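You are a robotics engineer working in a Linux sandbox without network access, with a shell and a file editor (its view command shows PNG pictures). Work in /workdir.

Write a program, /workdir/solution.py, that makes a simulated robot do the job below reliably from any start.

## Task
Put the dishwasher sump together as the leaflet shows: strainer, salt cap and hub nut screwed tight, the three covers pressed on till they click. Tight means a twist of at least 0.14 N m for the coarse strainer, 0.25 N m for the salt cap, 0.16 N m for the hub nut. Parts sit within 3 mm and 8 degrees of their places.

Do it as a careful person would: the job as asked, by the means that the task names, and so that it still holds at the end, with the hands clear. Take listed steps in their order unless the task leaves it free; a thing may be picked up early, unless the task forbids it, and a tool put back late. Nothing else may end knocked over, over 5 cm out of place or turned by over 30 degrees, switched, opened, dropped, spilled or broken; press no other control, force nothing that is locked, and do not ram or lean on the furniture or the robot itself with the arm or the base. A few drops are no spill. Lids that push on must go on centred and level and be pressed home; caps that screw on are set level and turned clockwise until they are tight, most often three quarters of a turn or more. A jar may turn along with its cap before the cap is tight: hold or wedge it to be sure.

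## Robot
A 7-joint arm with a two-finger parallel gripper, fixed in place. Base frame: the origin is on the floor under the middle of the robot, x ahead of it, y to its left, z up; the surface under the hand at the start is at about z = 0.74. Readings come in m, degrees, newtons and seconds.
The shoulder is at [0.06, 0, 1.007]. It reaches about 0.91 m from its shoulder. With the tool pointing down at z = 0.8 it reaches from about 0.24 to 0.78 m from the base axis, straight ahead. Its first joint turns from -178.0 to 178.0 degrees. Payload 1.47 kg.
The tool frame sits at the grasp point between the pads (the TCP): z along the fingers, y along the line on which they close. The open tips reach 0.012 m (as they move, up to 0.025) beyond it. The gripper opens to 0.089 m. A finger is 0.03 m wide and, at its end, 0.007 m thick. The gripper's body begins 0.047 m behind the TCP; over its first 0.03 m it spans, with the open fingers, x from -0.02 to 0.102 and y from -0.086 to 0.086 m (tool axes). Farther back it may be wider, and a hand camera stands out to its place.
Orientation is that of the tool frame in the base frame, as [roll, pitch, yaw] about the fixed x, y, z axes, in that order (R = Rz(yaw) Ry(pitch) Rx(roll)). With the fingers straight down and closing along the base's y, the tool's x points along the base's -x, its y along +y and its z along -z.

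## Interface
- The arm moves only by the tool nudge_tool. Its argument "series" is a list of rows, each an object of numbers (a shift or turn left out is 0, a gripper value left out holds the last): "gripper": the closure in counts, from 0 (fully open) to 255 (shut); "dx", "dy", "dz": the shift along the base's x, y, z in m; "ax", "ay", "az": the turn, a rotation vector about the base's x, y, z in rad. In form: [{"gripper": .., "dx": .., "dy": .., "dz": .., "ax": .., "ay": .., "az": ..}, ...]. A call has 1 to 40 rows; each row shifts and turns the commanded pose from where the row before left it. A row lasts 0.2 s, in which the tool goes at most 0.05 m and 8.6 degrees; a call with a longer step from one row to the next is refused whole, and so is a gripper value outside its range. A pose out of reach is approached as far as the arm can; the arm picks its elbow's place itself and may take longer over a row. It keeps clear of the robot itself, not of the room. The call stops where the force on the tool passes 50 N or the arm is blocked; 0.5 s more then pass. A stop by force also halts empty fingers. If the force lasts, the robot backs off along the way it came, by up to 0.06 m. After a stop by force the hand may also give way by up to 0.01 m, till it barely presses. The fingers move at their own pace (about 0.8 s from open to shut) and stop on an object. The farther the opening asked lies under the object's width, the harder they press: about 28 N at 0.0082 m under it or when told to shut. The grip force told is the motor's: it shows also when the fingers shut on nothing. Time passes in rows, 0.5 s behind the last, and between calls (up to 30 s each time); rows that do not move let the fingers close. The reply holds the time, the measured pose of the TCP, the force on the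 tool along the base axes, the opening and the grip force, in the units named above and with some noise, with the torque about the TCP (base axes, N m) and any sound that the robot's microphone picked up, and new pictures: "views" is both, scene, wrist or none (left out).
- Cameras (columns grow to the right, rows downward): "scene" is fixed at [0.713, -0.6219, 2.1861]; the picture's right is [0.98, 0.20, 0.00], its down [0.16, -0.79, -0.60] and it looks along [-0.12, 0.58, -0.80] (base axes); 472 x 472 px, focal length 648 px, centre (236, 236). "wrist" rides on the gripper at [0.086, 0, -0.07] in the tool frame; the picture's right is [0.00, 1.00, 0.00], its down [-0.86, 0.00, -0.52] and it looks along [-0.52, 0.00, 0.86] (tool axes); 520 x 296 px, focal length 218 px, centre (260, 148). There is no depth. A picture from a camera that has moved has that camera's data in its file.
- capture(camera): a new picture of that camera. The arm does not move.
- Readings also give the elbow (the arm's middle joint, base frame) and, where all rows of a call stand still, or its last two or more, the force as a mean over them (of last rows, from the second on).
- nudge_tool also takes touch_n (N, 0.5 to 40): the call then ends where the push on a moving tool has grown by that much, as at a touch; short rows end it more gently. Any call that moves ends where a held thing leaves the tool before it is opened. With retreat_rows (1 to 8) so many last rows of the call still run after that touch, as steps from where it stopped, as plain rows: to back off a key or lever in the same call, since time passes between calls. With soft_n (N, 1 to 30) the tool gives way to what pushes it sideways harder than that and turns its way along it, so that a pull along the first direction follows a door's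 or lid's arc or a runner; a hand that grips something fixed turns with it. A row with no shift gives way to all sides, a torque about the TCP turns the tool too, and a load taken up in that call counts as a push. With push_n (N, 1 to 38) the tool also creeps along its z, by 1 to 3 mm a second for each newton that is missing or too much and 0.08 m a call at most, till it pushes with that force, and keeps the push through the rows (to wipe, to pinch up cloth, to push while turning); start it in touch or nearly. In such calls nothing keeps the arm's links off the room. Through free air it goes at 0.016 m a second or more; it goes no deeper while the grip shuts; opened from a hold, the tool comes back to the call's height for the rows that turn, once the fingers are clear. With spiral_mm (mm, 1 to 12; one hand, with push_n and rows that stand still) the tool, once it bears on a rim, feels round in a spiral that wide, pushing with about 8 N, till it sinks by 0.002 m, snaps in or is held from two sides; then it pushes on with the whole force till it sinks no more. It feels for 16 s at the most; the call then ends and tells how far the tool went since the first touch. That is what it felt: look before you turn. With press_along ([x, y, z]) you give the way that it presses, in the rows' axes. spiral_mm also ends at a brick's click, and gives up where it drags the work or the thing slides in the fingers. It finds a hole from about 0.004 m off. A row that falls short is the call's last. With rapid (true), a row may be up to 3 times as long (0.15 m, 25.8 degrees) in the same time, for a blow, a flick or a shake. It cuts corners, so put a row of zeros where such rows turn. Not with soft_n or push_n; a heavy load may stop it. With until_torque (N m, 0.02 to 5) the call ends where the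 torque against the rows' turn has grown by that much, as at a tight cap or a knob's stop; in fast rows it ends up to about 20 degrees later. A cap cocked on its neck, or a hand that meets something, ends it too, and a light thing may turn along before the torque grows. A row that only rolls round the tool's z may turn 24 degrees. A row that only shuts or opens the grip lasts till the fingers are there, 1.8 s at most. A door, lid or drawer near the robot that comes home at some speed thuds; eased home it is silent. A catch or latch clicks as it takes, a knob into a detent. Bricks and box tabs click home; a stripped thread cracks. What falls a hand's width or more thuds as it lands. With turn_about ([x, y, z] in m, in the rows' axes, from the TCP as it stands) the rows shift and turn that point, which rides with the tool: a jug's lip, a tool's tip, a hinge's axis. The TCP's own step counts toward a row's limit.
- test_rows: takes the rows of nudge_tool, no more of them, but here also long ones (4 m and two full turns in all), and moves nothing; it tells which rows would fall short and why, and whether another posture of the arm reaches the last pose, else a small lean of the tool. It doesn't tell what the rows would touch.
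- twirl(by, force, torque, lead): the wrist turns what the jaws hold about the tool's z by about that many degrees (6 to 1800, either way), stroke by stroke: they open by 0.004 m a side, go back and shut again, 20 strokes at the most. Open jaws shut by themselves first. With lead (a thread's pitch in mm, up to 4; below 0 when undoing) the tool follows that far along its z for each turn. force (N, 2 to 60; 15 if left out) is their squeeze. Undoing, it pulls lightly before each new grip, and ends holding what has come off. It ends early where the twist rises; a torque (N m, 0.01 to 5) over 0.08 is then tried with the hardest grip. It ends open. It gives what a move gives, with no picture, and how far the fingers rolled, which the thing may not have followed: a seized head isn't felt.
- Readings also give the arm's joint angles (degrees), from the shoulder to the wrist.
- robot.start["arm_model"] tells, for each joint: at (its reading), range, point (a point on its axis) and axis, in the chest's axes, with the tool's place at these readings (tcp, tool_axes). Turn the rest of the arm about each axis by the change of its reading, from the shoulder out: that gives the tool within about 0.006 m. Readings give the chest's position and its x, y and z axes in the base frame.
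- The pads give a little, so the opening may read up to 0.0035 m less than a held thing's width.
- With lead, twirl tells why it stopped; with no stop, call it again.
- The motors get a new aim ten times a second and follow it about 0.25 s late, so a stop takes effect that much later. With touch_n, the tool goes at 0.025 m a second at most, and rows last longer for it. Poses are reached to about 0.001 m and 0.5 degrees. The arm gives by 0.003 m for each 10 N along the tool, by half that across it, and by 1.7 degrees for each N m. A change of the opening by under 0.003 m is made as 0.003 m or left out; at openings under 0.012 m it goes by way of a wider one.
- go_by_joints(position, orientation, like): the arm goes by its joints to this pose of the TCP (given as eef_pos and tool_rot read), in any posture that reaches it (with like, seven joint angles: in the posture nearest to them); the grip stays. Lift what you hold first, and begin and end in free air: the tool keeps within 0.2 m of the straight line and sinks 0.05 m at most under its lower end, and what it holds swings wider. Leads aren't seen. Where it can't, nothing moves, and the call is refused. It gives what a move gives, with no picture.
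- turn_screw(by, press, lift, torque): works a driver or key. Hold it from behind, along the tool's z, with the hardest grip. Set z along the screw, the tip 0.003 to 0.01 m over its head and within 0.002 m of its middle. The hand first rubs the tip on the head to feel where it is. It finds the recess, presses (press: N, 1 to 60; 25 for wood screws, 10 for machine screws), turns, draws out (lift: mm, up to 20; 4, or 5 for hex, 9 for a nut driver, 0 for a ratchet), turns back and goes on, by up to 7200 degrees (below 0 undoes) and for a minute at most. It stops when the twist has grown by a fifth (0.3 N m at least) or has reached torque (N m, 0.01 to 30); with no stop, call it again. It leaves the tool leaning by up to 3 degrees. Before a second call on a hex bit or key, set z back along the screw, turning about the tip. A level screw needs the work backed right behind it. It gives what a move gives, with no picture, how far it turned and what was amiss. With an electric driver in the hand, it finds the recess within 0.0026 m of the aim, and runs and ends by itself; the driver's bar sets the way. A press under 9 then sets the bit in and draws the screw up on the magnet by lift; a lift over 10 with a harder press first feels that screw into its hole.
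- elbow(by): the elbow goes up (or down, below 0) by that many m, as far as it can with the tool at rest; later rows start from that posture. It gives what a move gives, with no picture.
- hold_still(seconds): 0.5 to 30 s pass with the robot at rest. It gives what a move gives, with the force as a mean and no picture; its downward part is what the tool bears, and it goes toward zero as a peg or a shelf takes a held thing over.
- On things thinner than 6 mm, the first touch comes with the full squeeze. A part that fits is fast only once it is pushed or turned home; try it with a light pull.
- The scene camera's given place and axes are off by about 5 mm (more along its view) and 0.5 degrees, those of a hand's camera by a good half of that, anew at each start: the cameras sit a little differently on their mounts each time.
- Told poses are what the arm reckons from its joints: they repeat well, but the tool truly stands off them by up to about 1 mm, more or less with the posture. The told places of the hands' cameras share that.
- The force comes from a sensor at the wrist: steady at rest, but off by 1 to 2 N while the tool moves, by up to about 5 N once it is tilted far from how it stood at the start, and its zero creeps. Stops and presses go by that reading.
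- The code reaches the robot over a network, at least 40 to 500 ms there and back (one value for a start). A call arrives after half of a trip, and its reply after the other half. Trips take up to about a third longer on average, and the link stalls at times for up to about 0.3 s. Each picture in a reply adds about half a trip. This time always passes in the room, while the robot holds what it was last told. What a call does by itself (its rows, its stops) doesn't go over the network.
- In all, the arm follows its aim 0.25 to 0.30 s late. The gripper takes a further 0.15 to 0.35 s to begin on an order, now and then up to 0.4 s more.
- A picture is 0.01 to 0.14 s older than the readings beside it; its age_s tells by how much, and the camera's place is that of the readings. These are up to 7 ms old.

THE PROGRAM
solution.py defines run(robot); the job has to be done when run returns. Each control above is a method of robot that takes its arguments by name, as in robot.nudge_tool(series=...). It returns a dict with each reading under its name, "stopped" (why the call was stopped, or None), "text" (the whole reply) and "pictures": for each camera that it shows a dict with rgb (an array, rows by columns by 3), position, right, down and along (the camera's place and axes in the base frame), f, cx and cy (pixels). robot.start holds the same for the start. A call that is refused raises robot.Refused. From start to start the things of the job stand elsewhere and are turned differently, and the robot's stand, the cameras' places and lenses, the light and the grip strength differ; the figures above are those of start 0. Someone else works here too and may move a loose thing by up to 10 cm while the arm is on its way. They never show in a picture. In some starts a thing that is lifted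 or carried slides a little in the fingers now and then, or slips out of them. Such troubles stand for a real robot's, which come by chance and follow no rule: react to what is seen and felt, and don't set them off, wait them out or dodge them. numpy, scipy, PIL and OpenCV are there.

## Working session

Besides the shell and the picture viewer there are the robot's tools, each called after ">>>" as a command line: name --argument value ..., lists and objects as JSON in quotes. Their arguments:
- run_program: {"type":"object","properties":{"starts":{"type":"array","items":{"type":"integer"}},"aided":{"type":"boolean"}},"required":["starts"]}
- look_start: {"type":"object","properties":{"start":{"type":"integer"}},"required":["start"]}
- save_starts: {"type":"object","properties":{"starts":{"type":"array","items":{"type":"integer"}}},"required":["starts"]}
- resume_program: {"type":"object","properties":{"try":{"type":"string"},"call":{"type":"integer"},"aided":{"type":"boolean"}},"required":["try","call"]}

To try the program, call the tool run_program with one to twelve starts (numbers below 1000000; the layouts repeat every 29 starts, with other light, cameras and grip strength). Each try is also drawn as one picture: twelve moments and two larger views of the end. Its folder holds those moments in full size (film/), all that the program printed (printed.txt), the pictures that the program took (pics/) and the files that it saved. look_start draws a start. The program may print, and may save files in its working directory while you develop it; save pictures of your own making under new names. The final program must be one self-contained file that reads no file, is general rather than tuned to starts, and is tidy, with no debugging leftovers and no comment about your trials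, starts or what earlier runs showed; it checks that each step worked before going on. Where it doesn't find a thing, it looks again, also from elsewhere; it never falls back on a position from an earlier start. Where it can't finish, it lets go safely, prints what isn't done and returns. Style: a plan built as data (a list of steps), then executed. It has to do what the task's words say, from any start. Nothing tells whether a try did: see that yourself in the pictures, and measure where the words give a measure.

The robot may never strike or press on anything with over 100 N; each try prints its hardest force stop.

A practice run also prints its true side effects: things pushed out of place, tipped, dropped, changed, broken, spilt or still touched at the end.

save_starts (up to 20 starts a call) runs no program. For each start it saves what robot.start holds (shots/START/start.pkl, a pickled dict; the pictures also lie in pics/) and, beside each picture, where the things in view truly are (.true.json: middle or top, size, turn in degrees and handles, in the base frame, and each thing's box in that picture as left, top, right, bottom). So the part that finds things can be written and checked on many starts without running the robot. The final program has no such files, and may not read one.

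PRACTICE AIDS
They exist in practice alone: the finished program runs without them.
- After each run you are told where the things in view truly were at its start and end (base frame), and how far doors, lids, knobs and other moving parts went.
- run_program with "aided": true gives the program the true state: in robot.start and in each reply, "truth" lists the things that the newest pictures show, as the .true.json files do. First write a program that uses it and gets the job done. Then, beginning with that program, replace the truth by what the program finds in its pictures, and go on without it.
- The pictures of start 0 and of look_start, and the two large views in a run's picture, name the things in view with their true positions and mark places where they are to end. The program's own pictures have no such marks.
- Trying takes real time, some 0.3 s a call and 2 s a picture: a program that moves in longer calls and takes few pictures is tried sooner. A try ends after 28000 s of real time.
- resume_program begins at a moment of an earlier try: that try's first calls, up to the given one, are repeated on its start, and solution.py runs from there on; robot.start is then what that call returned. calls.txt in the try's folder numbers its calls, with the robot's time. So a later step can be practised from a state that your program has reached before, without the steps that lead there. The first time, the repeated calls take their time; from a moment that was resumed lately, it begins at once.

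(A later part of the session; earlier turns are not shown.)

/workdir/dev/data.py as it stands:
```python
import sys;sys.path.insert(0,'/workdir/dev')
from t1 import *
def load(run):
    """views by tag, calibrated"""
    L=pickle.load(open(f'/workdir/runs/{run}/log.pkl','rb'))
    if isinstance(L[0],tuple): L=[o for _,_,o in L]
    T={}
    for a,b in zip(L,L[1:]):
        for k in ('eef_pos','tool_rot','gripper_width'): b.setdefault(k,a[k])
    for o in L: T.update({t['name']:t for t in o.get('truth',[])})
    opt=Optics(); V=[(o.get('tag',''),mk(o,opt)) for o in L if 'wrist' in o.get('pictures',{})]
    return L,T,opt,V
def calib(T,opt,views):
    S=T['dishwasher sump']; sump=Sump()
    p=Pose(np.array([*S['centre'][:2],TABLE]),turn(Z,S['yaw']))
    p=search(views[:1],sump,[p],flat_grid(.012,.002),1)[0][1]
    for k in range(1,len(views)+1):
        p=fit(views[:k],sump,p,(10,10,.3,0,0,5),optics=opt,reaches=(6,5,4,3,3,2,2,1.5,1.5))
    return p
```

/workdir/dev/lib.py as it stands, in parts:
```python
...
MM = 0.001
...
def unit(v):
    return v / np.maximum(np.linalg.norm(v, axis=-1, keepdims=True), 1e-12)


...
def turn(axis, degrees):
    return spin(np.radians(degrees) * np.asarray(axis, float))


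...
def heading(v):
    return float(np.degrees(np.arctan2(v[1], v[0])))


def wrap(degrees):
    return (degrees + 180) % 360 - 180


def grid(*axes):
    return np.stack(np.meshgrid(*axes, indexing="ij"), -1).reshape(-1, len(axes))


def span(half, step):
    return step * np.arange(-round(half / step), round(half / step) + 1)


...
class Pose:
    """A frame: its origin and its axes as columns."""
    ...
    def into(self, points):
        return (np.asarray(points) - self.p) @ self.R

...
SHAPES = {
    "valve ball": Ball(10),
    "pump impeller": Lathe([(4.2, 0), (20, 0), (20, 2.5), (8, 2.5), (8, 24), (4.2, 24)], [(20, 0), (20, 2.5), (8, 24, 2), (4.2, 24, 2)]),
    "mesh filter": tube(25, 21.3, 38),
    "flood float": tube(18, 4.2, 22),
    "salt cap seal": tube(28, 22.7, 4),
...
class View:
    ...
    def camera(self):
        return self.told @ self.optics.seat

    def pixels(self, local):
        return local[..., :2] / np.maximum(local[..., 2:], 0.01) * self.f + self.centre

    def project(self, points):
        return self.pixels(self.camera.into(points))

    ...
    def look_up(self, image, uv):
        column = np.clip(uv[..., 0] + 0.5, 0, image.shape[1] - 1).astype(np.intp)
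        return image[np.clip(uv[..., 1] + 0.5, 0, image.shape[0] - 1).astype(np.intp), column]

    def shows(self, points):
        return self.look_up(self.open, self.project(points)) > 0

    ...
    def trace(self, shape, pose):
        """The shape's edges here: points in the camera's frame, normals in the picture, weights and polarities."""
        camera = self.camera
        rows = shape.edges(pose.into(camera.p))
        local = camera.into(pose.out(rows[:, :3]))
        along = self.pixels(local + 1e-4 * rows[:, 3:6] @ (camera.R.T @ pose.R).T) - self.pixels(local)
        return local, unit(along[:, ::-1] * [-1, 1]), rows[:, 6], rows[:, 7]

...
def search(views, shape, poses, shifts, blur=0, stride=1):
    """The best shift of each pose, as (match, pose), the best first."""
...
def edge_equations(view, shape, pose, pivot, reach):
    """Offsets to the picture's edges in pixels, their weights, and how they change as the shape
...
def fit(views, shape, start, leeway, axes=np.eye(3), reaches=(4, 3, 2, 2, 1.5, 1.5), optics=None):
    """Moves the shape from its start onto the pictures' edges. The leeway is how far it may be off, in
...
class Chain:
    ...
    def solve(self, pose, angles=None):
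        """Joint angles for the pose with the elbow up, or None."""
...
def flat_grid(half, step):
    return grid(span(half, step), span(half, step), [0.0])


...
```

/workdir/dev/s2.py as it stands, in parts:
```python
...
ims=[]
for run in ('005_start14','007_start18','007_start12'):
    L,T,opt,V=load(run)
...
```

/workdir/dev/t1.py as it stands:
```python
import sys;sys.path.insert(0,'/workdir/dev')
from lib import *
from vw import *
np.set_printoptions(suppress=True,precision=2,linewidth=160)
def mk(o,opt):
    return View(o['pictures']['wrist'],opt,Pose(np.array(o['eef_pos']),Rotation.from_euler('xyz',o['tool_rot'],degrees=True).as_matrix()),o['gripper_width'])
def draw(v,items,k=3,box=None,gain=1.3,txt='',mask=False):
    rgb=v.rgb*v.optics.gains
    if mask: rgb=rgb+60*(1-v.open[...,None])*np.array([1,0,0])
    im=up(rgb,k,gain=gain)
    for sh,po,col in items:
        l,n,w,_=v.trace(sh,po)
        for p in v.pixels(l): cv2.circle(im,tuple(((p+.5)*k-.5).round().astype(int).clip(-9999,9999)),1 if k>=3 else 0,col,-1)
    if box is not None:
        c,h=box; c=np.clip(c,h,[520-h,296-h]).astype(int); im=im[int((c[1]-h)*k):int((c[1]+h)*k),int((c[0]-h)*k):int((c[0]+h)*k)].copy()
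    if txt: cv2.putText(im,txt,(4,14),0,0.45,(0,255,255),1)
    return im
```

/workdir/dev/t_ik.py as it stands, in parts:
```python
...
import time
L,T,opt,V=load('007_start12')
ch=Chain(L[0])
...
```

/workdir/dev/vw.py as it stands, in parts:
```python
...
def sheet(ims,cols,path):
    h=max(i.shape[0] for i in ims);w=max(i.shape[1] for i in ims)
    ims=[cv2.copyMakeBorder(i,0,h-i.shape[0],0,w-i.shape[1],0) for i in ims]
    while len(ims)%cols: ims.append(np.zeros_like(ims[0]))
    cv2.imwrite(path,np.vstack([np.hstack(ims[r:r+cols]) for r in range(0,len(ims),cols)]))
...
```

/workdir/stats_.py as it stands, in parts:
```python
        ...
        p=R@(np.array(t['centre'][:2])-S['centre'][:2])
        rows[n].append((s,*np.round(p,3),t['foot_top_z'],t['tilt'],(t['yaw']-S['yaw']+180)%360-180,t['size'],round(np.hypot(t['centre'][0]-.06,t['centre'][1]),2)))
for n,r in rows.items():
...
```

>>> run_program --starts '[30,34,36,37,49,54,2,10,41,47,42,57]' --aided true

```text
start 30: the program ran to its end; ended at 55 s after 27 calls; force stops 0; side effects: none; picture: runs/008_start30/film.png
truly, at the start (base frame, m): dishwasher sump middle [0.614, 0.269, 0.811], turned -47.0 degrees; valve ball middle [0.46, 0.552, 0.762], turned -20.0 degrees; pump impeller middle [0.396, 0.259, 0.758], turned 139.0 degrees; mesh filter middle [0.468, 0.14, 0.759], turned -3.0 degrees; salt cap seal middle [0.713, 0.014, 0.763], turned -48.0 degrees; bearing ring middle [0.768, -0.047, 0.763], turned -48.0 degrees; spray arm middle [0.838, -0.129, 0.761], turned 59.0 degrees; thrust washer middle [0.839, 0.016, 0.762], turned -48.0 degrees; valve cap middle [0.325, 0.501, 0.766], turned -45.0 degrees; pump cover middle [0.378, 0.448, 0.767], turned -45.0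 degrees; coarse strainer middle [0.477, 0.438, 0.78], turned -138.0 degrees; float dome middle [0.235, 0.513, 0.76], turned -145.0 degrees; salt cap middle [0.908, 0.067, 0.763], turned 69.0 degrees; hub nut middle [0.857, 0.189, 0.762], turned -137.0 degrees
truly, at the end (base frame, m): dishwasher sump middle [0.614, 0.269, 0.811], turned -47.0 degrees; valve ball middle [0.46, 0.552, 0.762], turned -20.0 degrees; pump impeller middle [0.396, 0.259, 0.758], turned 139.0 degrees; mesh filter middle [0.468, 0.14, 0.759], turned -3.0 degrees; flood float middle [0.186, 0.406, 0.751], turned 32.0 degrees; salt cap seal middle [0.713, 0.014, 0.763], turned -48.0 degrees; bearing ring middle [0.768, -0.047, 0.763], turned -48.0 degrees; spray arm middle [0.838, -0.129, 0.761], turned 59.0 degrees; thrust washer middle [0.839, 0.016, 0.762], turned -48.0 degrees; valve cap middle [0.325, 0.501, 0.766], turned -45.0 degrees; pump cover middle [0.378, 0.448, 0.767], turned -45.0 degrees; coarse strainer middle [0.477, 0.438, 0.78], turned -138.0 degrees; float dome middle [0.235, 0.513, 0.76], turned -145.0 degrees; salt cap middle [0.908, 0.067, 0.763], turned 69.0 degrees; hub nut middle [0.857, 0.189, 0.762], turned -137.0 degrees; sump parts board middle [0.381, 0.445, 0.748], turned -45.0 degrees
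guess [0.64 0.24 0.78] True
sump [ -1.57  -0.34 -70.9 ] 0.295848664428739 [-0.32 -0.36  0.79] [-0.17 -0.05  0.06] [0.77, 0.85, 0.8, 0.76]
[ 45.5 -31.1  -0.1 160.6   0.2  19.7  -0.5]

start 34: the program ran to its end; ended at 56 s after 27 calls; force stops 0; side effects: none; picture: runs/008_start34/film.png
truly, at the start (base frame, m): dishwasher sump middle [0.472, 0.237, 0.811], turned -43.0 degrees; valve ball middle [0.054, 0.411, 0.75], turned 148.0 degrees; pump impeller middle [0.259, 0.204, 0.752], turned 163.0 degrees; mesh filter middle [0.035, 0.469, 0.759], turned 36.0 degrees; flood float middle [0.345, 0.368, 0.759], turned 38.0 degrees; salt cap seal middle [0.563, -0.004, 0.763], turned -44.0 degrees; bearing ring middle [0.623, -0.062, 0.763], turned -44.0 degrees; spray arm middle [0.818, 0.036, 0.761], turned 35.0 degrees; thrust washer middle [0.689, 0.007, 0.762], turned -44.0 degrees; valve cap middle [0.183, 0.501, 0.766], turned -45.0 degrees; pump cover middle [0.236, 0.448, 0.767], turned -45.0 degrees; coarse strainer middle [0.266, 0.529, 0.78], turned -72.0 degrees; float dome middle [0.179, 0.284, 0.767], turned -85.0 degrees; salt cap middle [0.615, -0.138, 0.759], turned -130.0 degrees; hub nut middle [0.715, -0.141, 0.758], turned -55.0 degrees; spray arm board middle [0.683, 0.013, 0.752], turned -44.0 degrees
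truly, at the end (base frame, m): dishwasher sump middle [0.472, 0.237, 0.811], turned -43.0 degrees; valve ball middle [0.054, 0.411, 0.75], turned 148.0 degrees; pump impeller middle [0.259, 0.204, 0.752], turned 163.0 degrees; mesh filter middle [0.035, 0.469, 0.759], turned 36.0 degrees; flood float middle [0.345, 0.368, 0.759], turned 38.0 degrees; salt cap seal middle [0.563, -0.004, 0.763], turned -44.0 degrees; bearing ring middle [0.623, -0.062, 0.763], turned -44.0 degrees; spray arm middle [0.818, 0.036, 0.761], turned 35.0 degrees; thrust washer middle [0.689, 0.007, 0.762], turned -44.0 degrees; valve cap middle [0.183, 0.501, 0.766], turned -45.0 degrees; pump cover middle [0.236, 0.448, 0.767], turned -45.0 degrees; coarse strainer middle [0.266, 0.529, 0.78], turned -72.0 degrees; float dome middle [0.179, 0.284, 0.767], turned -85.0 degrees; salt cap middle [0.615, -0.138, 0.759], turned -130.0 degrees; hub nut middle [0.715, -0.141, 0.758], turned -55.0 degrees; sump parts board middle [0.24, 0.445, 0.748], turned -45.0 degrees
guess [0.48 0.18 0.78] True
sump [ -1.12  -0.99 -72.2 ] -0.004662120645079426 [-1.19 -1.08 -0.8 ] [-0.31 -0.01 -0.21] [0.66, 0.77, 0.72, 0.71]
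[ 58.  -49.6   0.4 170.8   0.5  27.6  -0.5]

start 36: the program ran to its end; ended at 53 s after 27 calls; force stops 0; side effects: none; picture: runs/008_start36/film.png
truly, at the start (base frame, m): dishwasher sump middle [0.477, 0.321, 0.811], turned -45.0 degrees; valve ball middle [0.375, 0.601, 0.75], turned 141.0 degrees; pump impeller middle [0.124, 0.634, 0.752], turned -89.0 degrees; mesh filter middle [0.288, 0.432, 0.771], turned -172.0 degrees; flood float middle [0.238, 0.677, 0.763], turned -63.0 degrees; salt cap seal middle [0.573, 0.083, 0.763], turned -46.0 degrees; bearing ring middle [0.632, 0.023, 0.763], turned -46.0 degrees; spray arm middle [0.759, -0.031, 0.756], turned -146.0 degrees; thrust washer middle [0.699, 0.09, 0.762], turned -46.0 degrees; valve cap middle [0.183, 0.572, 0.766], turned -45.0 degrees; pump cover middle [0.236, 0.519, 0.767], turned -45.0 degrees; coarse strainer middle [0.492, 0.569, 0.767], turned -55.0 degrees; float dome middle [0.275, 0.614, 0.772], turned -45.0 degrees; salt cap middle [0.513, 0.004, 0.751], turned -66.0 degrees; hub nut middle [0.626, 0.173, 0.762], turned -37.0 degrees; sump parts board middle [0.24, 0.515, 0.748], turned -45.0 degrees
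truly, at the end (base frame, m): dishwasher sump middle [0.477, 0.321, 0.811], turned -45.0 degrees; pump impeller middle [0.124, 0.634, 0.752], turned -89.0 degrees; mesh filter middle [0.288, 0.432, 0.771], turned -172.0 degrees; flood float middle [0.238, 0.677, 0.763], turned -63.0 degrees; salt cap seal middle [0.573, 0.083, 0.763], turned -46.0 degrees; bearing ring middle [0.632, 0.023, 0.763], turned -46.0 degrees; spray arm middle [0.759, -0.031, 0.756], turned -146.0 degrees; thrust washer middle [0.699, 0.09, 0.762], turned -46.0 degrees; valve cap middle [0.183, 0.572, 0.766], turned -45.0 degrees; pump cover middle [0.236, 0.519, 0.767], turned -45.0 degrees; coarse strainer middle [0.492, 0.569, 0.767], turned -55.0 degrees; float dome middle [0.275, 0.614, 0.772], turned -45.0 degrees; salt cap middle [0.513, 0.004, 0.751], turned -66.0 degrees; hub nut middle [0.626, 0.173, 0.762], turned -37.0 degrees; sump parts board middle [0.24, 0.515, 0.748], turned -45.0 degrees
guess [0.52 0.24 0.78] True
sump [  0.43  -0.75 -63.09] -0.6910074336100607 [2.62 3.02 1.28] [0.05 0.14 0.68] [0.74, 0.78, 0.81, 0.82]
[ 64.4 -43.2   0.3 166.3   0.4  25.7  -0.5]

start 37: the program ran to its end; ended at 47 s after 27 calls; force stops 0; side effects: none; picture: runs/008_start37/film.png
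truly, at the start (base frame, m): dishwasher sump middle [0.539, 0.391, 0.811], turned -42.0 degrees; valve ball middle [0.319, 0.467, 0.762], turned 8.0 degrees; pump impeller middle [0.381, 0.33, 0.752], turned 142.0 degrees; mesh filter middle [0.298, 0.376, 0.759], turned -50.0 degrees; flood float middle [0.417, 0.722, 0.758], turned -47.0 degrees; salt cap seal middle [0.634, 0.151, 0.763], turned -50.0 degrees; bearing ring middle [0.687, 0.088, 0.763], turned -50.0 degrees; spray arm middle [0.873, 0.081, 0.759], turned -107.0 degrees; thrust washer middle [0.76, 0.149, 0.762], turned -50.0 degrees; valve cap middle [0.257, 0.646, 0.766], turned -48.0 degrees; pump cover middle [0.308, 0.59, 0.767], turned -48.0 degrees; coarse strainer middle [0.359, 0.535, 0.78], turned -153.0 degrees; float dome middle [0.095, 0.601, 0.76], turned -164.0 degrees; salt cap middle [0.472, 0.187, 0.751], turned -38.0 degrees; hub nut middle [0.73, 0.232, 0.762], turned 165.0 degrees; sump parts board middle [0.311, 0.587, 0.748], turned -48.0 degrees
truly, at the end (base frame, m): dishwasher sump middle [0.539, 0.391, 0.811], turned -42.0 degrees; valve ball middle [0.319, 0.467, 0.762], turned 8.0 degrees; pump impeller middle [0.381, 0.33, 0.752], turned 142.0 degrees; mesh filter middle [0.298, 0.376, 0.759], turned -50.0 degrees; flood float middle [0.417, 0.722, 0.758], turned -47.0 degrees; salt cap seal middle [0.634, 0.151, 0.763], turned -50.0 degrees; bearing ring middle [0.687, 0.088, 0.763], turned -50.0 degrees; spray arm middle [0.873, 0.081, 0.759], turned -107.0 degrees; thrust washer middle [0.76, 0.149, 0.762], turned -50.0 degrees; valve cap middle [0.257, 0.646, 0.766], turned -48.0 degrees; pump cover middle [0.308, 0.59, 0.767], turned -48.0 degrees;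 coarse strainer middle [0.359, 0.535, 0.78], turned -153.0 degrees; float dome middle [0.095, 0.601, 0.76], turned -164.0 degrees; salt cap middle [0.472, 0.187, 0.751], turned -38.0 degrees; hub nut middle [0.73, 0.232, 0.762], turned 165.0 degrees; sump parts board middle [0.311, 0.587, 0.748], turned -48.0 degrees
guess [0.55 0.37 0.78] True
sump [  1.08  -1.42 -71.63] -0.4850222256276169 [-1.05 -1.91 -1.1 ] [-0.31  0.3  -0.25] [0.66, 0.77, 0.75, 0.78]
[ 60.3 -22.    0.6 154.    0.5  17.2  -0.4]

start 49: the program ran to its end; ended at 58 s after 27 calls; force stops 0; side effects: none; picture: runs/008_start49/film.png
truly, at the start (base frame, m): dishwasher sump middle [0.506, 0.353, 0.811], turned -44.0 degrees; valve ball middle [0.313, 0.581, 0.762], turned 105.0 degrees; pump impeller middle [0.457, 0.579, 0.758], turned 146.0 degrees; mesh filter middle [0.305, 0.492, 0.771], turned 0.0 degrees; flood float middle [0.351, 0.271, 0.751], turned -40.0 degrees; salt cap seal middle [0.6, 0.11, 0.763], turned -42.0 degrees; bearing ring middle [0.661, 0.054, 0.763], turned -42.0 degrees; spray arm middle [0.834, 0.106, 0.761], turned 39.0 degrees; thrust washer middle [0.725, 0.125, 0.762], turned -42.0 degrees; valve cap middle [0.21, 0.612, 0.766], turned -48.0 degrees; pump cover middle [0.26, 0.556, 0.767], turned -48.0 degrees; coarse strainer middle [0.124, 0.462, 0.768], turned -158.0 degrees; float dome middle [0.096, 0.578, 0.769], turned 125.0 degrees; salt cap middle [0.663, 0.18, 0.763], turned -42.0 degrees; hub nut middle [0.87, 0.029, 0.75], turned -128.0 degrees
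truly, at the end (base frame, m): dishwasher sump middle [0.506, 0.353, 0.811], turned -44.0 degrees; valve ball middle [0.313, 0.581, 0.762], turned 105.0 degrees; pump impeller middle [0.457, 0.579, 0.758], turned 146.0 degrees; mesh filter middle [0.305, 0.492, 0.771], turned 0.0 degrees; flood float middle [0.351, 0.271, 0.751], turned -40.0 degrees; salt cap seal middle [0.6, 0.11, 0.763], turned -42.0 degrees; bearing ring middle [0.661, 0.054, 0.763], turned -42.0 degrees; spray arm middle [0.834, 0.106, 0.761], turned 39.0 degrees; thrust washer middle [0.725, 0.125, 0.762], turned -42.0 degrees; valve cap middle [0.21, 0.612, 0.766], turned -48.0 degrees; pump cover middle [0.26, 0.556, 0.767], turned -48.0 degrees; coarse strainer middle [0.124, 0.462, 0.768], turned -158.0 degrees; float dome middle [0.096, 0.578, 0.769], turned 125.0 degrees; salt cap middle [0.663, 0.18, 0.763], turned -42.0 degrees; hub nut middle [0.87, 0.029, 0.75], turned -128.0 degrees; sump parts board middle [0.263, 0.553, 0.748], turned -48.0 degrees
guess [0.53 0.32 0.78] True
sump [ -0.48  -0.18 -68.45] -0.4846926672652003 [-1.17  0.14  0.41] [-0.02 -0.31  0.12] [0.71, 0.82, 0.78, 0.79]
[ 63.4 -32.2  -0.6 160.8  -0.3  20.5   0.2]

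start 54: the program ran to its end; ended at 54 s after 27 calls; force stops 0; side effects: none; picture: runs/008_start54/film.png
truly, at the start (base frame, m): dishwasher sump middle [0.514, 0.288, 0.811], turned -51.0 degrees; valve ball middle [0.109, 0.421, 0.75], turned 68.0 degrees; pump impeller middle [0.185, 0.378, 0.76], turned 105.0 degrees; mesh filter middle [0.249, 0.296, 0.765], turned -174.0 degrees; flood float middle [0.313, 0.412, 0.763], turned -133.0 degrees; salt cap seal middle [0.604, 0.052, 0.763], turned -45.0 degrees; bearing ring middle [0.663, -0.006, 0.763], turned -45.0 degrees; spray arm middle [0.784, 0.006, 0.761], turned 45.0 degrees; thrust washer middle [0.73, 0.061, 0.762], turned -45.0 degrees; valve cap middle [0.229, 0.548, 0.766], turned -46.0 degrees; pump cover middle [0.281, 0.494, 0.767], turned -46.0 degrees; coarse strainer middle [0.383, 0.529, 0.78], turned -41.0 degrees; float dome middle [0.252, 0.661, 0.766], turned -1.0 degrees; salt cap middle [0.382, 0.15, 0.751], turned -43.0 degrees; hub nut middle [0.84, -0.033, 0.75], turned -107.0 degrees; sump parts board middle [0.284, 0.49, 0.748], turned -46.0 degrees
truly, at the end (base frame, m): dishwasher sump middle [0.514, 0.288, 0.811], turned -51.0 degrees; valve ball middle [0.109, 0.421, 0.75], turned 68.0 degrees; pump impeller middle [0.185, 0.378, 0.76], turned 105.0 degrees; mesh filter middle [0.249, 0.296, 0.765], turned -174.0 degrees; flood float middle [0.313, 0.412, 0.763], turned -133.0 degrees; salt cap seal middle [0.604, 0.052, 0.763], turned -45.0 degrees; bearing ring middle [0.663, -0.006, 0.763], turned -45.0 degrees; spray arm middle [0.784, 0.006, 0.761], turned 45.0 degrees; thrust washer middle [0.73, 0.061, 0.762], turned -45.0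 degrees; valve cap middle [0.229, 0.548, 0.766], turned -46.0 degrees; pump cover middle [0.281, 0.494, 0.767], turned -46.0 degrees; coarse strainer middle [0.383, 0.529, 0.78], turned -41.0 degrees; float dome middle [0.252, 0.661, 0.766], turned -1.0 degrees; salt cap middle [0.382, 0.15, 0.751], turned -43.0 degrees; hub nut middle [0.84, -0.033, 0.75], turned -107.0 degrees; sump parts board middle [0.284, 0.49, 0.748], turned -46.0 degrees
guess [0.55 0.24 0.78] True
sump [ -1.09   1.53 -77.08] 0.4574719318665288 [-1.17 -4.89 -2.26] [-0.42 -0.11 -0.68] [0.56, 0.73, 0.76, 0.69]
[ 58.5 -38.3   0.6 166.2   0.7  21.   -0.7]

start 2: the program ran to its end; ended at 54 s after 27 calls; force stops 0; side effects: none; picture: runs/008_start2/film.png
truly, at the start (base frame, m): dishwasher sump middle [0.512, 0.215, 0.811], turned -45.0 degrees; pump impeller middle [0.115, 0.465, 0.752], turned 104.0 degrees; mesh filter middle [0.35, 0.344, 0.771], turned -51.0 degrees; flood float middle [0.47, 0.439, 0.751], turned 125.0 degrees; salt cap seal middle [0.596, -0.035, 0.763], turned -52.0 degrees; bearing ring middle [0.647, -0.1, 0.763], turned -52.0 degrees; spray arm middle [0.754, -0.154, 0.761], turned -149.0 degrees; thrust washer middle [0.722, -0.042, 0.762], turned -52.0 degrees; valve cap middle [0.219, 0.466, 0.766], turned -45.0 degrees; pump cover middle [0.272, 0.413, 0.767], turned -45.0 degrees; coarse strainer middle [0.352, 0.168, 0.768], turned 36.0 degrees; float dome middle [0.335, 0.527, 0.772], turned -60.0 degrees; salt cap middle [0.491, 0.001, 0.751], turned 6.0 degrees; hub nut middle [0.733, 0.075, 0.762], turned 76.0 degrees; sump parts board middle [0.275, 0.409, 0.748], turned -45.0 degrees; sump leaflet middle [0.72, 0.422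, 0.873], turned -47.0 degrees
truly, at the end (base frame, m): dishwasher sump middle [0.512, 0.215, 0.811], turned -45.0 degrees; valve ball middle [0.232, 0.53, 0.762], turned 160.0 degrees; pump impeller middle [0.115, 0.465, 0.752], turned 104.0 degrees; mesh filter middle [0.35, 0.344, 0.771], turned -51.0 degrees; flood float middle [0.47, 0.439, 0.751], turned 125.0 degrees; salt cap seal middle [0.596, -0.035, 0.763], turned -52.0 degrees; bearing ring middle [0.647, -0.1, 0.763], turned -52.0 degrees; spray arm middle [0.754, -0.154, 0.761], turned -149.0 degrees; thrust washer middle [0.722, -0.042, 0.762], turned -52.0 degrees; valve cap middle [0.219, 0.466, 0.766], turned -45.0 degrees; pump cover middle [0.272, 0.413, 0.767], turned -45.0 degrees; coarse strainer middle [0.352, 0.168, 0.768], turned 36.0 degrees; float dome middle [0.335, 0.527, 0.772], turned -60.0 degrees; salt cap middle [0.491, 0.001, 0.751], turned 6.0 degrees; hub nut middle [0.733, 0.075, 0.762], turned 76.0 degrees; sump parts board middle [0.275, 0.409, 0.748], turned -45.0 degrees
guess [0.55 0.16 0.78] True
sump [ -0.11   0.81 -72.89] 0.35916371115958157 [ 0.51 -0.02 -0.94] [-0.19 -0.06 -0.12] [0.73, 0.79, 0.8, 0.75]
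[ 50.2 -48.1   0.7 170.4   0.8  26.7  -0.5]

start 10: the program ran to its end; ended at 54 s after 27 calls; force stops 0; side effects: none; picture: runs/008_start10/film.png
truly, at the start (base frame, m): dishwasher sump middle [0.498, 0.339, 0.811], turned -43.0 degrees; pump impeller middle [0.093, 0.559, 0.759], turned 154.0 degrees; mesh filter middle [0.119, 0.449, 0.765], turned -47.0 degrees; flood float middle [0.228, 0.462, 0.763], turned 13.0 degrees; salt cap seal middle [0.587, 0.102, 0.763], turned -45.0 degrees; bearing ring middle [0.646, 0.044, 0.763], turned -45.0 degrees; spray arm middle [0.767, 0.057, 0.761], turned 45.0 degrees; thrust washer middle [0.713, 0.112, 0.762], turned -45.0 degrees; valve cap middle [0.207, 0.593, 0.766], turned -46.0 degrees; pump cover middle [0.259, 0.539, 0.767], turned -46.0 degrees; coarse strainer middle [0.278, 0.305, 0.768], turned 167.0 degrees; float dome middle [0.307, 0.594, 0.772], turned 51.0 degrees; salt cap middle [0.654, 0.17, 0.763], turned -45.0 degrees; hub nut middle [0.879, 0.056, 0.75], turned -113.0 degrees; sump parts board middle [0.263, 0.536, 0.748], turned -46.0 degrees; sump leaflet middle [0.681, 0.566, 0.873], turned -45.0 degrees
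truly, at the end (base frame, m): dishwasher sump middle [0.498, 0.339, 0.811], turned -43.0 degrees; valve ball middle [0.175, 0.69, 0.75], turned -120.0 degrees; pump impeller middle [0.093, 0.559, 0.759], turned 154.0 degrees; mesh filter middle [0.119, 0.449, 0.765], turned -47.0 degrees; flood float middle [0.228, 0.462, 0.763], turned 13.0 degrees; salt cap seal middle [0.587, 0.102, 0.763], turned -45.0 degrees; bearing ring middle [0.646, 0.044, 0.763], turned -45.0 degrees; spray arm middle [0.767, 0.057, 0.761], turned 45.0 degrees; thrust washer middle [0.713, 0.112, 0.762], turned -45.0 degrees; valve cap middle [0.207, 0.593, 0.766], turned -46.0 degrees; pump cover middle [0.259, 0.539, 0.767], turned -46.0 degrees; coarse strainer middle [0.278, 0.305, 0.768], turned 167.0 degrees; float dome middle [0.307, 0.594, 0.772], turned 51.0 degrees; salt cap middle [0.654, 0.17, 0.763], turned -45.0 degrees; hub nut middle [0.879, 0.056, 0.75], turned -113.0 degrees; sump parts board middle [0.263, 0.536, 0.748], turned -46.0 degrees
guess [0.46 0.34 0.78] True
sump [  1.03  -1.95 -68.9 ] 0.008188634981152632 [-1.18  0.64  0.75] [ 0.27 -0.12 -0.2 ] [0.71, 0.74, 0.74, 0.76]
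[ 62.7 -38.4  -0.4 164.6  -0.9  22.9   0.7]

start 41: the program ran to its end; ended at 51 s after 27 calls; force stops 0; side effects: none; picture: runs/008_start41/film.png
truly, at the start (base frame, m): dishwasher sump middle [0.526, 0.358, 0.811], turned -44.0 degrees; valve ball middle [0.355, 0.508, 0.762], turned -27.0 degrees; pump impeller middle [0.238, 0.355, 0.752], turned 145.0 degrees; mesh filter middle [0.167, 0.69, 0.759], turned 106.0 degrees; flood float middle [0.144, 0.45, 0.751], turned -141.0 degrees; salt cap seal middle [0.61, 0.13, 0.763], turned -45.0 degrees; bearing ring middle [0.669, 0.072, 0.763], turned -45.0 degrees; spray arm middle [0.873, 0.067, 0.749], turned 48.0 degrees; thrust washer middle [0.736, 0.139, 0.762], turned -45.0 degrees; valve cap middle [0.219, 0.607, 0.766], turned -45.0 degrees; pump cover middle [0.272, 0.554, 0.767], turned -45.0 degrees; coarse strainer middle [0.512, 0.651, 0.768], turned 28.0 degrees; float dome middle [0.274, 0.673, 0.772], turned -9.0 degrees; salt cap middle [0.626, -0.011, 0.751], turned 139.0 degrees; hub nut middle [0.46, 0.159, 0.75], turned 179.0 degrees; sump parts board middle [0.275, 0.551, 0.748], turned -45.0 degrees
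truly, at the end (base frame, m): dishwasher sump middle [0.526, 0.358, 0.811], turned -44.0 degrees; valve ball middle [0.355, 0.508, 0.762], turned -27.0 degrees; pump impeller middle [0.238, 0.355, 0.752], turned 145.0 degrees; mesh filter middle [0.167, 0.69, 0.759], turned 106.0 degrees; flood float middle [0.144, 0.45, 0.751], turned -141.0 degrees; salt cap seal middle [0.61, 0.13, 0.763], turned -45.0 degrees; bearing ring middle [0.669, 0.072, 0.763], turned -45.0 degrees; spray arm middle [0.873, 0.067, 0.749], turned 48.0 degrees; thrust washer middle [0.736, 0.139, 0.762], turned -45.0 degrees; valve cap middle [0.219, 0.607, 0.766], turned -45.0 degrees; pump cover middle [0.272, 0.554, 0.767], turned -45.0 degrees; coarse strainer middle [0.512, 0.651, 0.768], turned 28.0 degrees; float dome middle [0.274, 0.673, 0.772], turned -9.0 degrees; salt cap middle [0.626, -0.011, 0.751], turned 139.0 degrees; hub nut middle [0.46, 0.159, 0.75], turned 179.0 degrees; sump parts board middle [0.275, 0.551, 0.748], turned -45.0 degrees
guess [0.54 0.34 0.78] True
sump [  0.7    0.18 -71.54] -0.1398248691594901 [ 1.83 -5.12 -0.8 ] [-0.4  -0.   -0.24] [0.68, 0.8, 0.77, 0.75]
[ 61.5 -28.5  -1.  158.9  -0.4  18.6   0.1]

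start 47: the program ran to its end; ended at 54 s after 27 calls; force stops 0; side effects: none; picture: runs/008_start47/film.png
truly, at the start (base frame, m): dishwasher sump middle [0.548, 0.338, 0.811], turned -45.0 degrees; valve ball middle [0.364, 0.414, 0.762], turned -11.0 degrees; pump impeller middle [0.375, 0.269, 0.752], turned 159.0 degrees; mesh filter middle [0.288, 0.693, 0.765], turned 104.0 degrees; flood float middle [0.13, 0.51, 0.758], turned -130.0 degrees; salt cap seal middle [0.63, 0.093, 0.763], turned -45.0 degrees; bearing ring middle [0.689, 0.034, 0.763], turned -45.0 degrees; spray arm middle [0.799, 0.003, 0.761], turned 47.0 degrees; thrust washer middle [0.756, 0.101, 0.762], turned -45.0 degrees; valve cap middle [0.265, 0.584, 0.766], turned -46.0 degrees; pump cover middle [0.317, 0.53, 0.767], turned -46.0 degrees; coarse strainer middle [0.353, 0.211, 0.763], turned -168.0 degrees; float dome middle [0.165, 0.446, 0.76], turned -146.0 degrees; salt cap middle [0.479, 0.142, 0.751], turned 22.0 degrees; hub nut middle [0.823, 0.203, 0.762], turned -28.0 degrees; spray arm board middle [0.75, 0.107, 0.752], turned -45.0 degrees
truly, at the end (base frame, m): dishwasher sump middle [0.548, 0.338, 0.811], turned -45.0 degrees; valve ball middle [0.364, 0.414, 0.762], turned -11.0 degrees; pump impeller middle [0.375, 0.269, 0.752], turned 159.0 degrees; mesh filter middle [0.288, 0.693, 0.765], turned 104.0 degrees; flood float middle [0.13, 0.51, 0.758], turned -130.0 degrees; salt cap seal middle [0.63, 0.093, 0.763], turned -45.0 degrees; bearing ring middle [0.689, 0.034, 0.763], turned -45.0 degrees; spray arm middle [0.799, 0.003, 0.761], turned 47.0 degrees; thrust washer middle [0.756, 0.101, 0.762], turned -45.0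 degrees; valve cap middle [0.265, 0.584, 0.766], turned -46.0 degrees; pump cover middle [0.317, 0.53, 0.767], turned -46.0 degrees; coarse strainer middle [0.353, 0.211, 0.763], turned -168.0 degrees; float dome middle [0.165, 0.446, 0.76], turned -146.0 degrees; salt cap middle [0.479, 0.142, 0.751], turned 22.0 degrees; hub nut middle [0.823, 0.203, 0.762], turned -28.0 degrees; sump parts board middle [0.321, 0.526, 0.748], turned -46.0 degrees
guess [0.56 0.32 0.78] True
sump [ -0.81  -1.91 -73.01] 0.5606157261823341 [ 0.02 -1.28 -1.55] [0.02 0.02 0.07] [0.69, 0.76, 0.77, 0.79]
[ 56.8 -30.    0.3 160.3   0.6  18.7  -0.6]

start 42: the program ran to its end; ended at 51 s after 27 calls; force stops 0; side effects: none; picture: runs/008_start42/film.png
truly, at the start (base frame, m): dishwasher sump middle [0.45, 0.377, 0.811], turned -43.0 degrees; valve ball middle [0.272, 0.663, 0.762], turned 138.0 degrees; pump impeller middle [-0.013, 0.55, 0.752], turned -4.0 degrees; mesh filter middle [0.16, 0.381, 0.768], turned 32.0 degrees; flood float middle [0.24, 0.267, 0.751], turned 139.0 degrees; salt cap seal middle [0.52, 0.126, 0.763], turned -56.0 degrees; bearing ring middle [0.567, 0.057, 0.763], turned -56.0 degrees; spray arm middle [0.743, 0.022, 0.756], turned -150.0 degrees; thrust washer middle [0.645, 0.111, 0.762], turned -56.0 degrees; valve cap middle [0.148, 0.607, 0.766], turned -45.0 degrees; pump cover middle [0.201, 0.554, 0.767], turned -45.0 degrees; coarse strainer middle [0.158, 0.711, 0.768], turned -93.0 degrees; float dome middle [0.08, 0.646, 0.76], turned 180.0 degrees; salt cap middle [0.557, -0.043, 0.758], turned -164.0 degrees; hub nut middle [0.786, 0.246, 0.75], turned 176.0 degrees; sump parts board middle [0.204, 0.551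, 0.748], turned -45.0 degrees
truly, at the end (base frame, m): dishwasher sump middle [0.45, 0.377, 0.811], turned -43.0 degrees; valve ball middle [0.272, 0.663, 0.762], turned 138.0 degrees; pump impeller middle [-0.013, 0.55, 0.752], turned -4.0 degrees; mesh filter middle [0.16, 0.381, 0.768], turned 32.0 degrees; flood float middle [0.24, 0.267, 0.751], turned 139.0 degrees; salt cap seal middle [0.52, 0.126, 0.763], turned -56.0 degrees; bearing ring middle [0.567, 0.057, 0.763], turned -56.0 degrees; spray arm middle [0.743, 0.022, 0.756], turned -150.0 degrees; thrust washer middle [0.645, 0.111, 0.762], turned -56.0 degrees; valve cap middle [0.148, 0.607, 0.766], turned -45.0 degrees; pump cover middle [0.201, 0.554, 0.767], turned -45.0 degrees; coarse strainer middle [0.158, 0.711, 0.768], turned -93.0 degrees; float dome middle [0.08, 0.646, 0.76], turned 180.0 degrees; salt cap middle [0.557, -0.043, 0.758], turned -164.0 degrees; hub nut middle [0.786, 0.246, 0.75], turned 176.0 degrees; sump parts board middle [0.204, 0.551, 0.748], turned -45.0 degrees
guess [0.49 0.32 0.78] True
sump [ -0.53  -1.19 -68.52] -0.2761948987899743 [ 0.7  -2.36 -0.62] [-0.14  0.11 -0.32] [0.7, 0.78, 0.78, 0.8]
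[ 70.2 -33.7   0.6 161.9   0.4  20.8  -0.2]

start 57: the program ran to its end; ended at 48 s after 27 calls; force stops 0; side effects: none; picture: runs/008_start57/film.png
truly, at the start (base frame, m): dishwasher sump middle [0.519, 0.378, 0.811], turned -45.0 degrees; valve ball middle [0.103, 0.455, 0.75], turned -1.0 degrees; pump impeller middle [0.368, 0.599, 0.764], turned -66.0 degrees; mesh filter middle [0.2, 0.476, 0.771], turned 146.0 degrees; flood float middle [0.06, 0.537, 0.751], turned 48.0 degrees; salt cap seal middle [0.599, 0.138, 0.763], turned -54.0 degrees; bearing ring middle [0.647, 0.07, 0.763], turned -54.0 degrees; spray arm middle [0.85, 0.037, 0.755], turned -123.0 degrees; thrust washer middle [0.724, 0.126, 0.762], turned -54.0 degrees; valve cap middle [0.219, 0.607, 0.766], turned -45.0 degrees; pump cover middle [0.272, 0.554, 0.767], turned -45.0 degrees; coarse strainer middle [0.263, 0.669, 0.78], turned 43.0 degrees; float dome middle [0.336, 0.31, 0.76], turned -116.0 degrees; salt cap middle [0.732, 0.273, 0.763], turned -70.0 degrees; hub nut middle [0.861, 0.206, 0.756], turned -149.0 degrees; sump parts board middle [0.275, 0.551, 0.748], turned -45.0 degrees
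truly, at the end (base frame, m): dishwasher sump middle [0.519, 0.378, 0.811], turned -45.0 degrees; valve ball middle [0.103, 0.455, 0.75], turned -1.0 degrees; pump impeller middle [0.368, 0.599, 0.764], turned -66.0 degrees; mesh filter middle [0.2, 0.476, 0.771], turned 146.0 degrees; flood float middle [0.06, 0.537, 0.751], turned 48.0 degrees; salt cap seal middle [0.599, 0.138, 0.763], turned -54.0 degrees; bearing ring middle [0.647, 0.07, 0.763], turned -54.0 degrees; spray arm middle [0.85, 0.037, 0.755], turned -123.0 degrees; thrust washer middle [0.724, 0.126, 0.762], turned -54.0 degrees; valve cap middle [0.219, 0.607, 0.766], turned -45.0 degrees; pump cover middle [0.272, 0.554, 0.767], turned -45.0 degrees; coarse strainer middle [0.263, 0.669, 0.78], turned 43.0 degrees; float dome middle [0.336, 0.31, 0.76], turned -116.0 degrees; salt cap middle [0.732, 0.273, 0.763], turned -70.0 degrees; hub nut middle [0.861, 0.206, 0.756], turned -149.0 degrees; sump parts board middle [0.275, 0.551, 0.748], turned -45.0 degrees
guess [0.53 0.36 0.78] True
sump [ -0.92   0.34 -68.27] -0.6894383806124438 [ 2.97  1.82 -0.01] [-0.02  0.04  0.19] [0.76, 0.81, 0.82, 0.8]
[ 62.7 -24.    0.5 155.    1.   18.3  -0.9]
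```

```bash
cd /workdir
python - <<'E'
import sys;sys.path.insert(0,'/workdir/dev')
from data import *
L,T,opt,V=load('008_start36')
sheet([up(v.rgb,1,txt=t) for t,v in V[1:]],3,'v/a.png')
E
```

```text
(no output)
```

View /workdir/v/a.png

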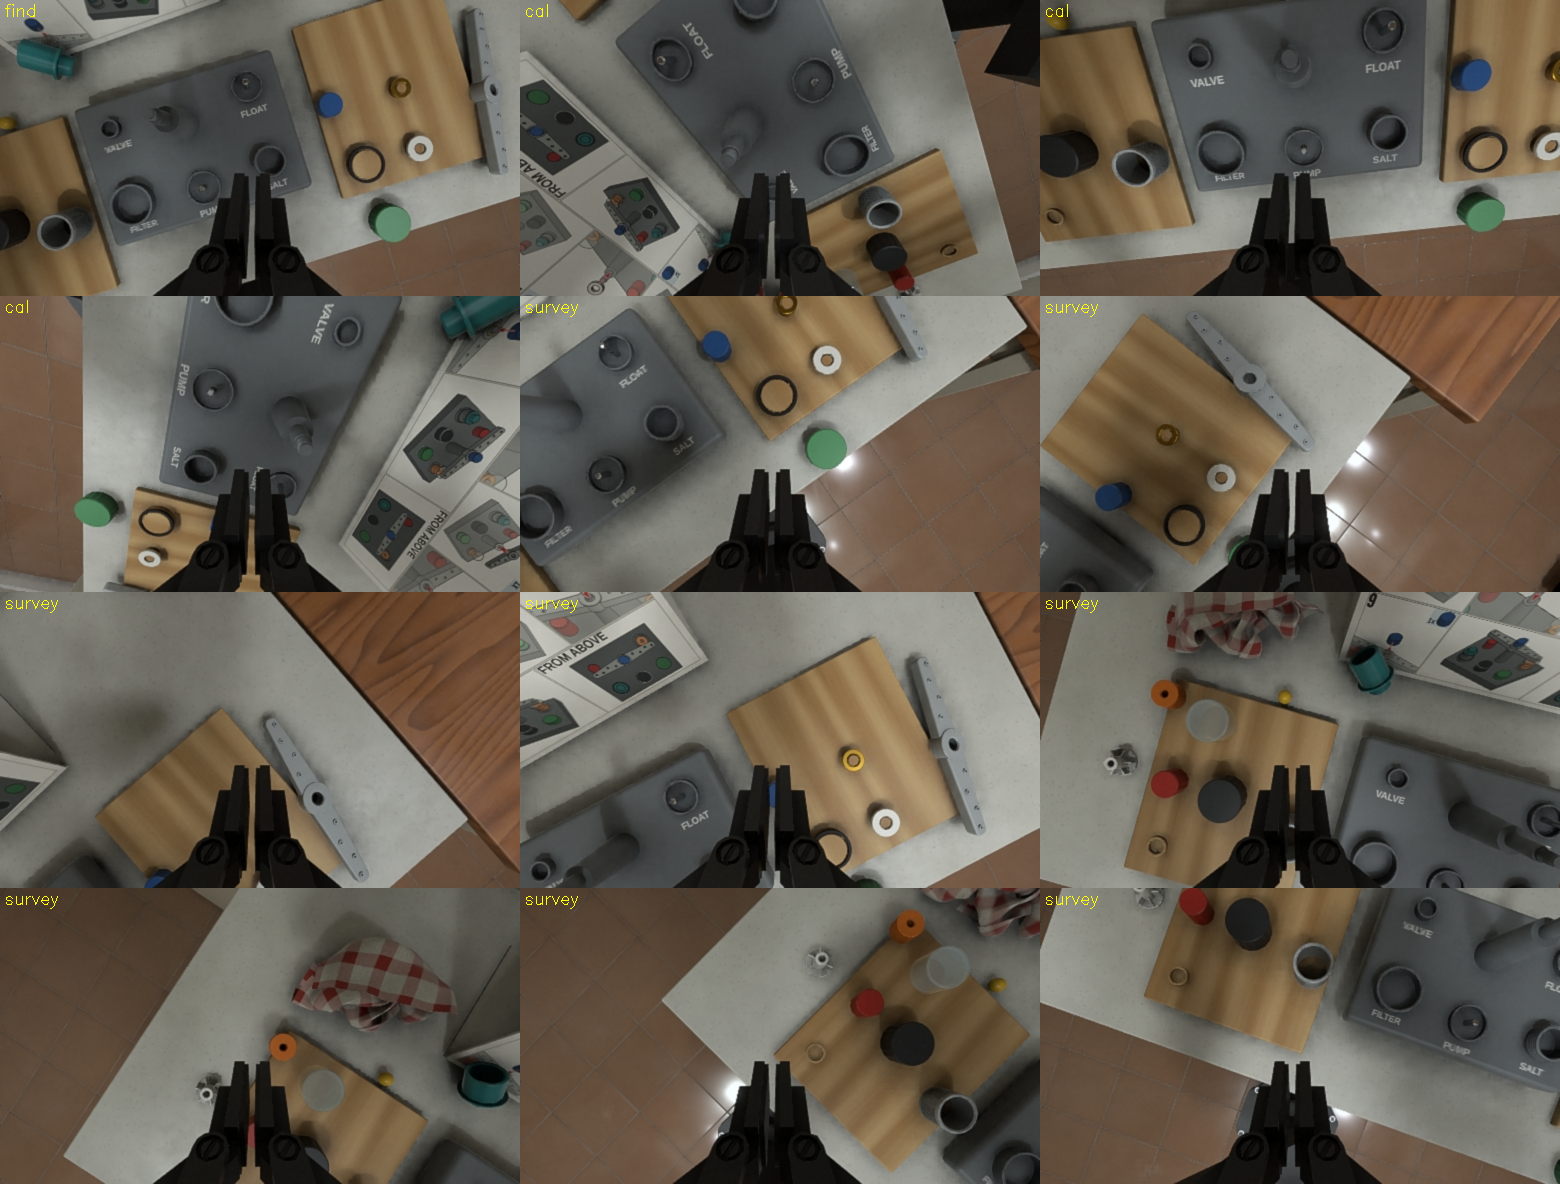

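```bash
cd /workdir && cat >> dev/data.py <<'E'
def truth_pose(t,shape,views=None):
    """pose from truth; tilt direction searched in views"""
    c=np.array(t['centre'],float)
    if t['name']=='valve ball': return Pose(c-shape.middle)
    if t['tilt']==0:
        c[2]=t['foot_top_z'][0]; return Pose(c,turn(Z,t['yaw']))
    poses=[]
    for az in range(0,360,6):
        R=turn(turn(Z,az)@X,t['tilt']); R=turn(Z,wrap(t['yaw']-heading(R[:,0])))@R if t['name']=='spray arm' and 0 else R
        if t['name']=='spray arm': R=R@turn(Z,t['yaw'])
        poses.append(Pose(c-R@shape.middle,R))
    return search(views,shape,poses,grid(span(.002,.001),span(.002,.001),[0.]),0.7)[0][1]
def near_views(V,c,dmax):
    return [v for t,v in V if v.shows(c) and 0.05<v.camera.into(c)[2] and np.linalg.norm(v.camera.p-c)<dmax]
_cache={}
def ready(run):
    L,T,opt,V=load(run)
    p=calib(T,opt,[v for t,v in V if t in('sump','find','cal')])
    return L,T,opt,V,p
E
cat > dev/prof.py <<'E'
import sys;sys.path.insert(0,'/workdir/dev')
from data import *
D=[ready(r) for r in('005_start14','007_start18','007_start12')]
ims=[]
for name,sh in SHAPES.items():
    if name in('valve ball',): continue
    rings=np.unique(np.round(np.column_stack([np.hypot(sh.rings[:,0],sh.rings[:,1]),sh.rings[:,2]])*1000,2),axis=0)
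    acc={tuple(r):[np.zeros((2,2)),np.zeros(2),0] for r in rings}
    for L,T,opt,V,p in D:
        t=T[name]; c=np.array(t['centre'])
        if name=='coarse strainer' and V is D[0][3]: continue
        vs=near_views(V,c,0.24)
        if not vs: continue
        q=truth_pose(t,sh,vs); q=search(vs,sh,[q],flat_grid(.003,.0005),0.5)[0][1]
        q=fit(vs,sh,q,(3,3,2,5,5,5) if t['tilt'] else (3,3,.2,0,0,5),reaches=(3,2,2,1.5,1.5))
        v=min(vs,key=lambda v:np.linalg.norm(v.project(c)-[260,148])+2000*np.linalg.norm(v.camera.p-c))
        if len(sys.argv)>1 and name in sys.argv[1]: ims.append(draw(v,[(sh,q,(0,0,255))],k=4,box=(v.project(c),50)))
        for r in rings:
            class One:
                def edges(s,eye):
                    e=sh.edges(eye); k=(np.abs(np.hypot(e[:,0],e[:,1])*1000-r[0])<.02)&(np.abs(e[:,2]*1000-r[1])<.02); s.e=e[k]; return e[k]
            for v in vs:
                o=One(); local,normals,w,pol=v.trace(o,q)
                if not len(local): continue
                k=v.look_up(v.open,v.pixels(local))>0
                if not k.any(): continue
                off,ww,rows=edge_equations(v,o,q,q.p,2.5)
                rad=unit(o.e[k,:3]*[1,1,0])@q.R.T
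                A=np.column_stack([(rows[:,:3]*rad).sum(1),rows[:,:3]@q.axis])*MM
                ww=ww/(1+(off/1.5)**2)
                a=acc[tuple(r)]; a[0]+=(A.T*ww)@A; a[1]+=(A.T*ww)@off; a[2]+=ww.sum()/o.e[0,6]
    print(name,' | '.join(f"{k[0]},{k[1]}->{np.round(k+np.linalg.solve(a[0]+np.eye(2)*2,a[1]),1)} n{a[2]:.0f}" for k,a in acc.items()))
if ims: sheet(ims,4,'v/a.png')
E
python dev/prof.py "coarse strainer,spray arm,pump impeller,salt cap seal"
```

```text
pump impeller 4.2,24.0->[ 4.4 23.4] n109 | 8.0,24.0->[ 8.4 24. ] n169 | 20.0,0.0->[20.   0.5] n315 | 20.0,2.5->[19.9  2.7] n405
mesh filter 21.3,0.0->[21.1  0.6] n168 | 21.3,38.0->[21.3 38. ] n514 | 25.0,0.0->[24.9  0.4] n310 | 25.0,38.0->[24.8 37.9] n512
flood float 4.2,0.0->[ 4.5 -0. ] n10 | 4.2,22.0->[ 4.3 21.5] n81 | 18.0,0.0->[17.9  0.5] n154 | 18.0,22.0->[17.9 22. ] n338
salt cap seal 22.7,0.0->[22.3  1.3] n289 | 22.7,4.0->[22.3  3.7] n474 | 28.0,0.0->[28.1  0.9] n431 | 28.0,4.0->[27.9  3.8] n683
bearing ring 9.0,0.0->[8.9 0.7] n173 | 9.0,5.0->[8.9 4.9] n332 | 19.0,0.0->[19.   0.6] n380 | 19.0,5.0->[18.8  5. ] n649
spray arm 9.0,18.0->[ 9.  17.9] n163 | 22.0,18.0->[21.9 17.8] n357
thrust washer 8.5,0.0->[8.3 0.6] n137 | 8.5,3.0->[8.4 2.8] n189 | 15.0,0.0->[15.   0.8] n221 | 15.0,3.0->[14.9  2.9] n360
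valve cap 18.0,0.0->[17.7  0.7] n194 | 18.0,28.0->[17.9 27.8] n520
pump cover 28.5,0.0->[28.1  0.3] n266 | 28.5,31.0->[28.4 30.9] n779
coarse strainer 17.0,42.0->[16.7 41.7] n47 | 17.0,56.0->[16.5 55.8] n87 | 20.5,0.0->[20.4  0.3] n203 | 25.0,38.0->[24.9 37.9] n193 | 25.0,42.0->[24.8 41.6] n170
float dome 26.5,0.0->[26.4  0.6] n264 | 26.5,40.0->[26.5 39.8] n579
salt cap 28.0,0.0->[27.8  0.3] n227 | 28.0,22.0->[27.8 21.8] n605
hub nut 18.0,0.0->[17.7  0.8] n96 | 18.0,20.0->[18.  19.6] n273
```

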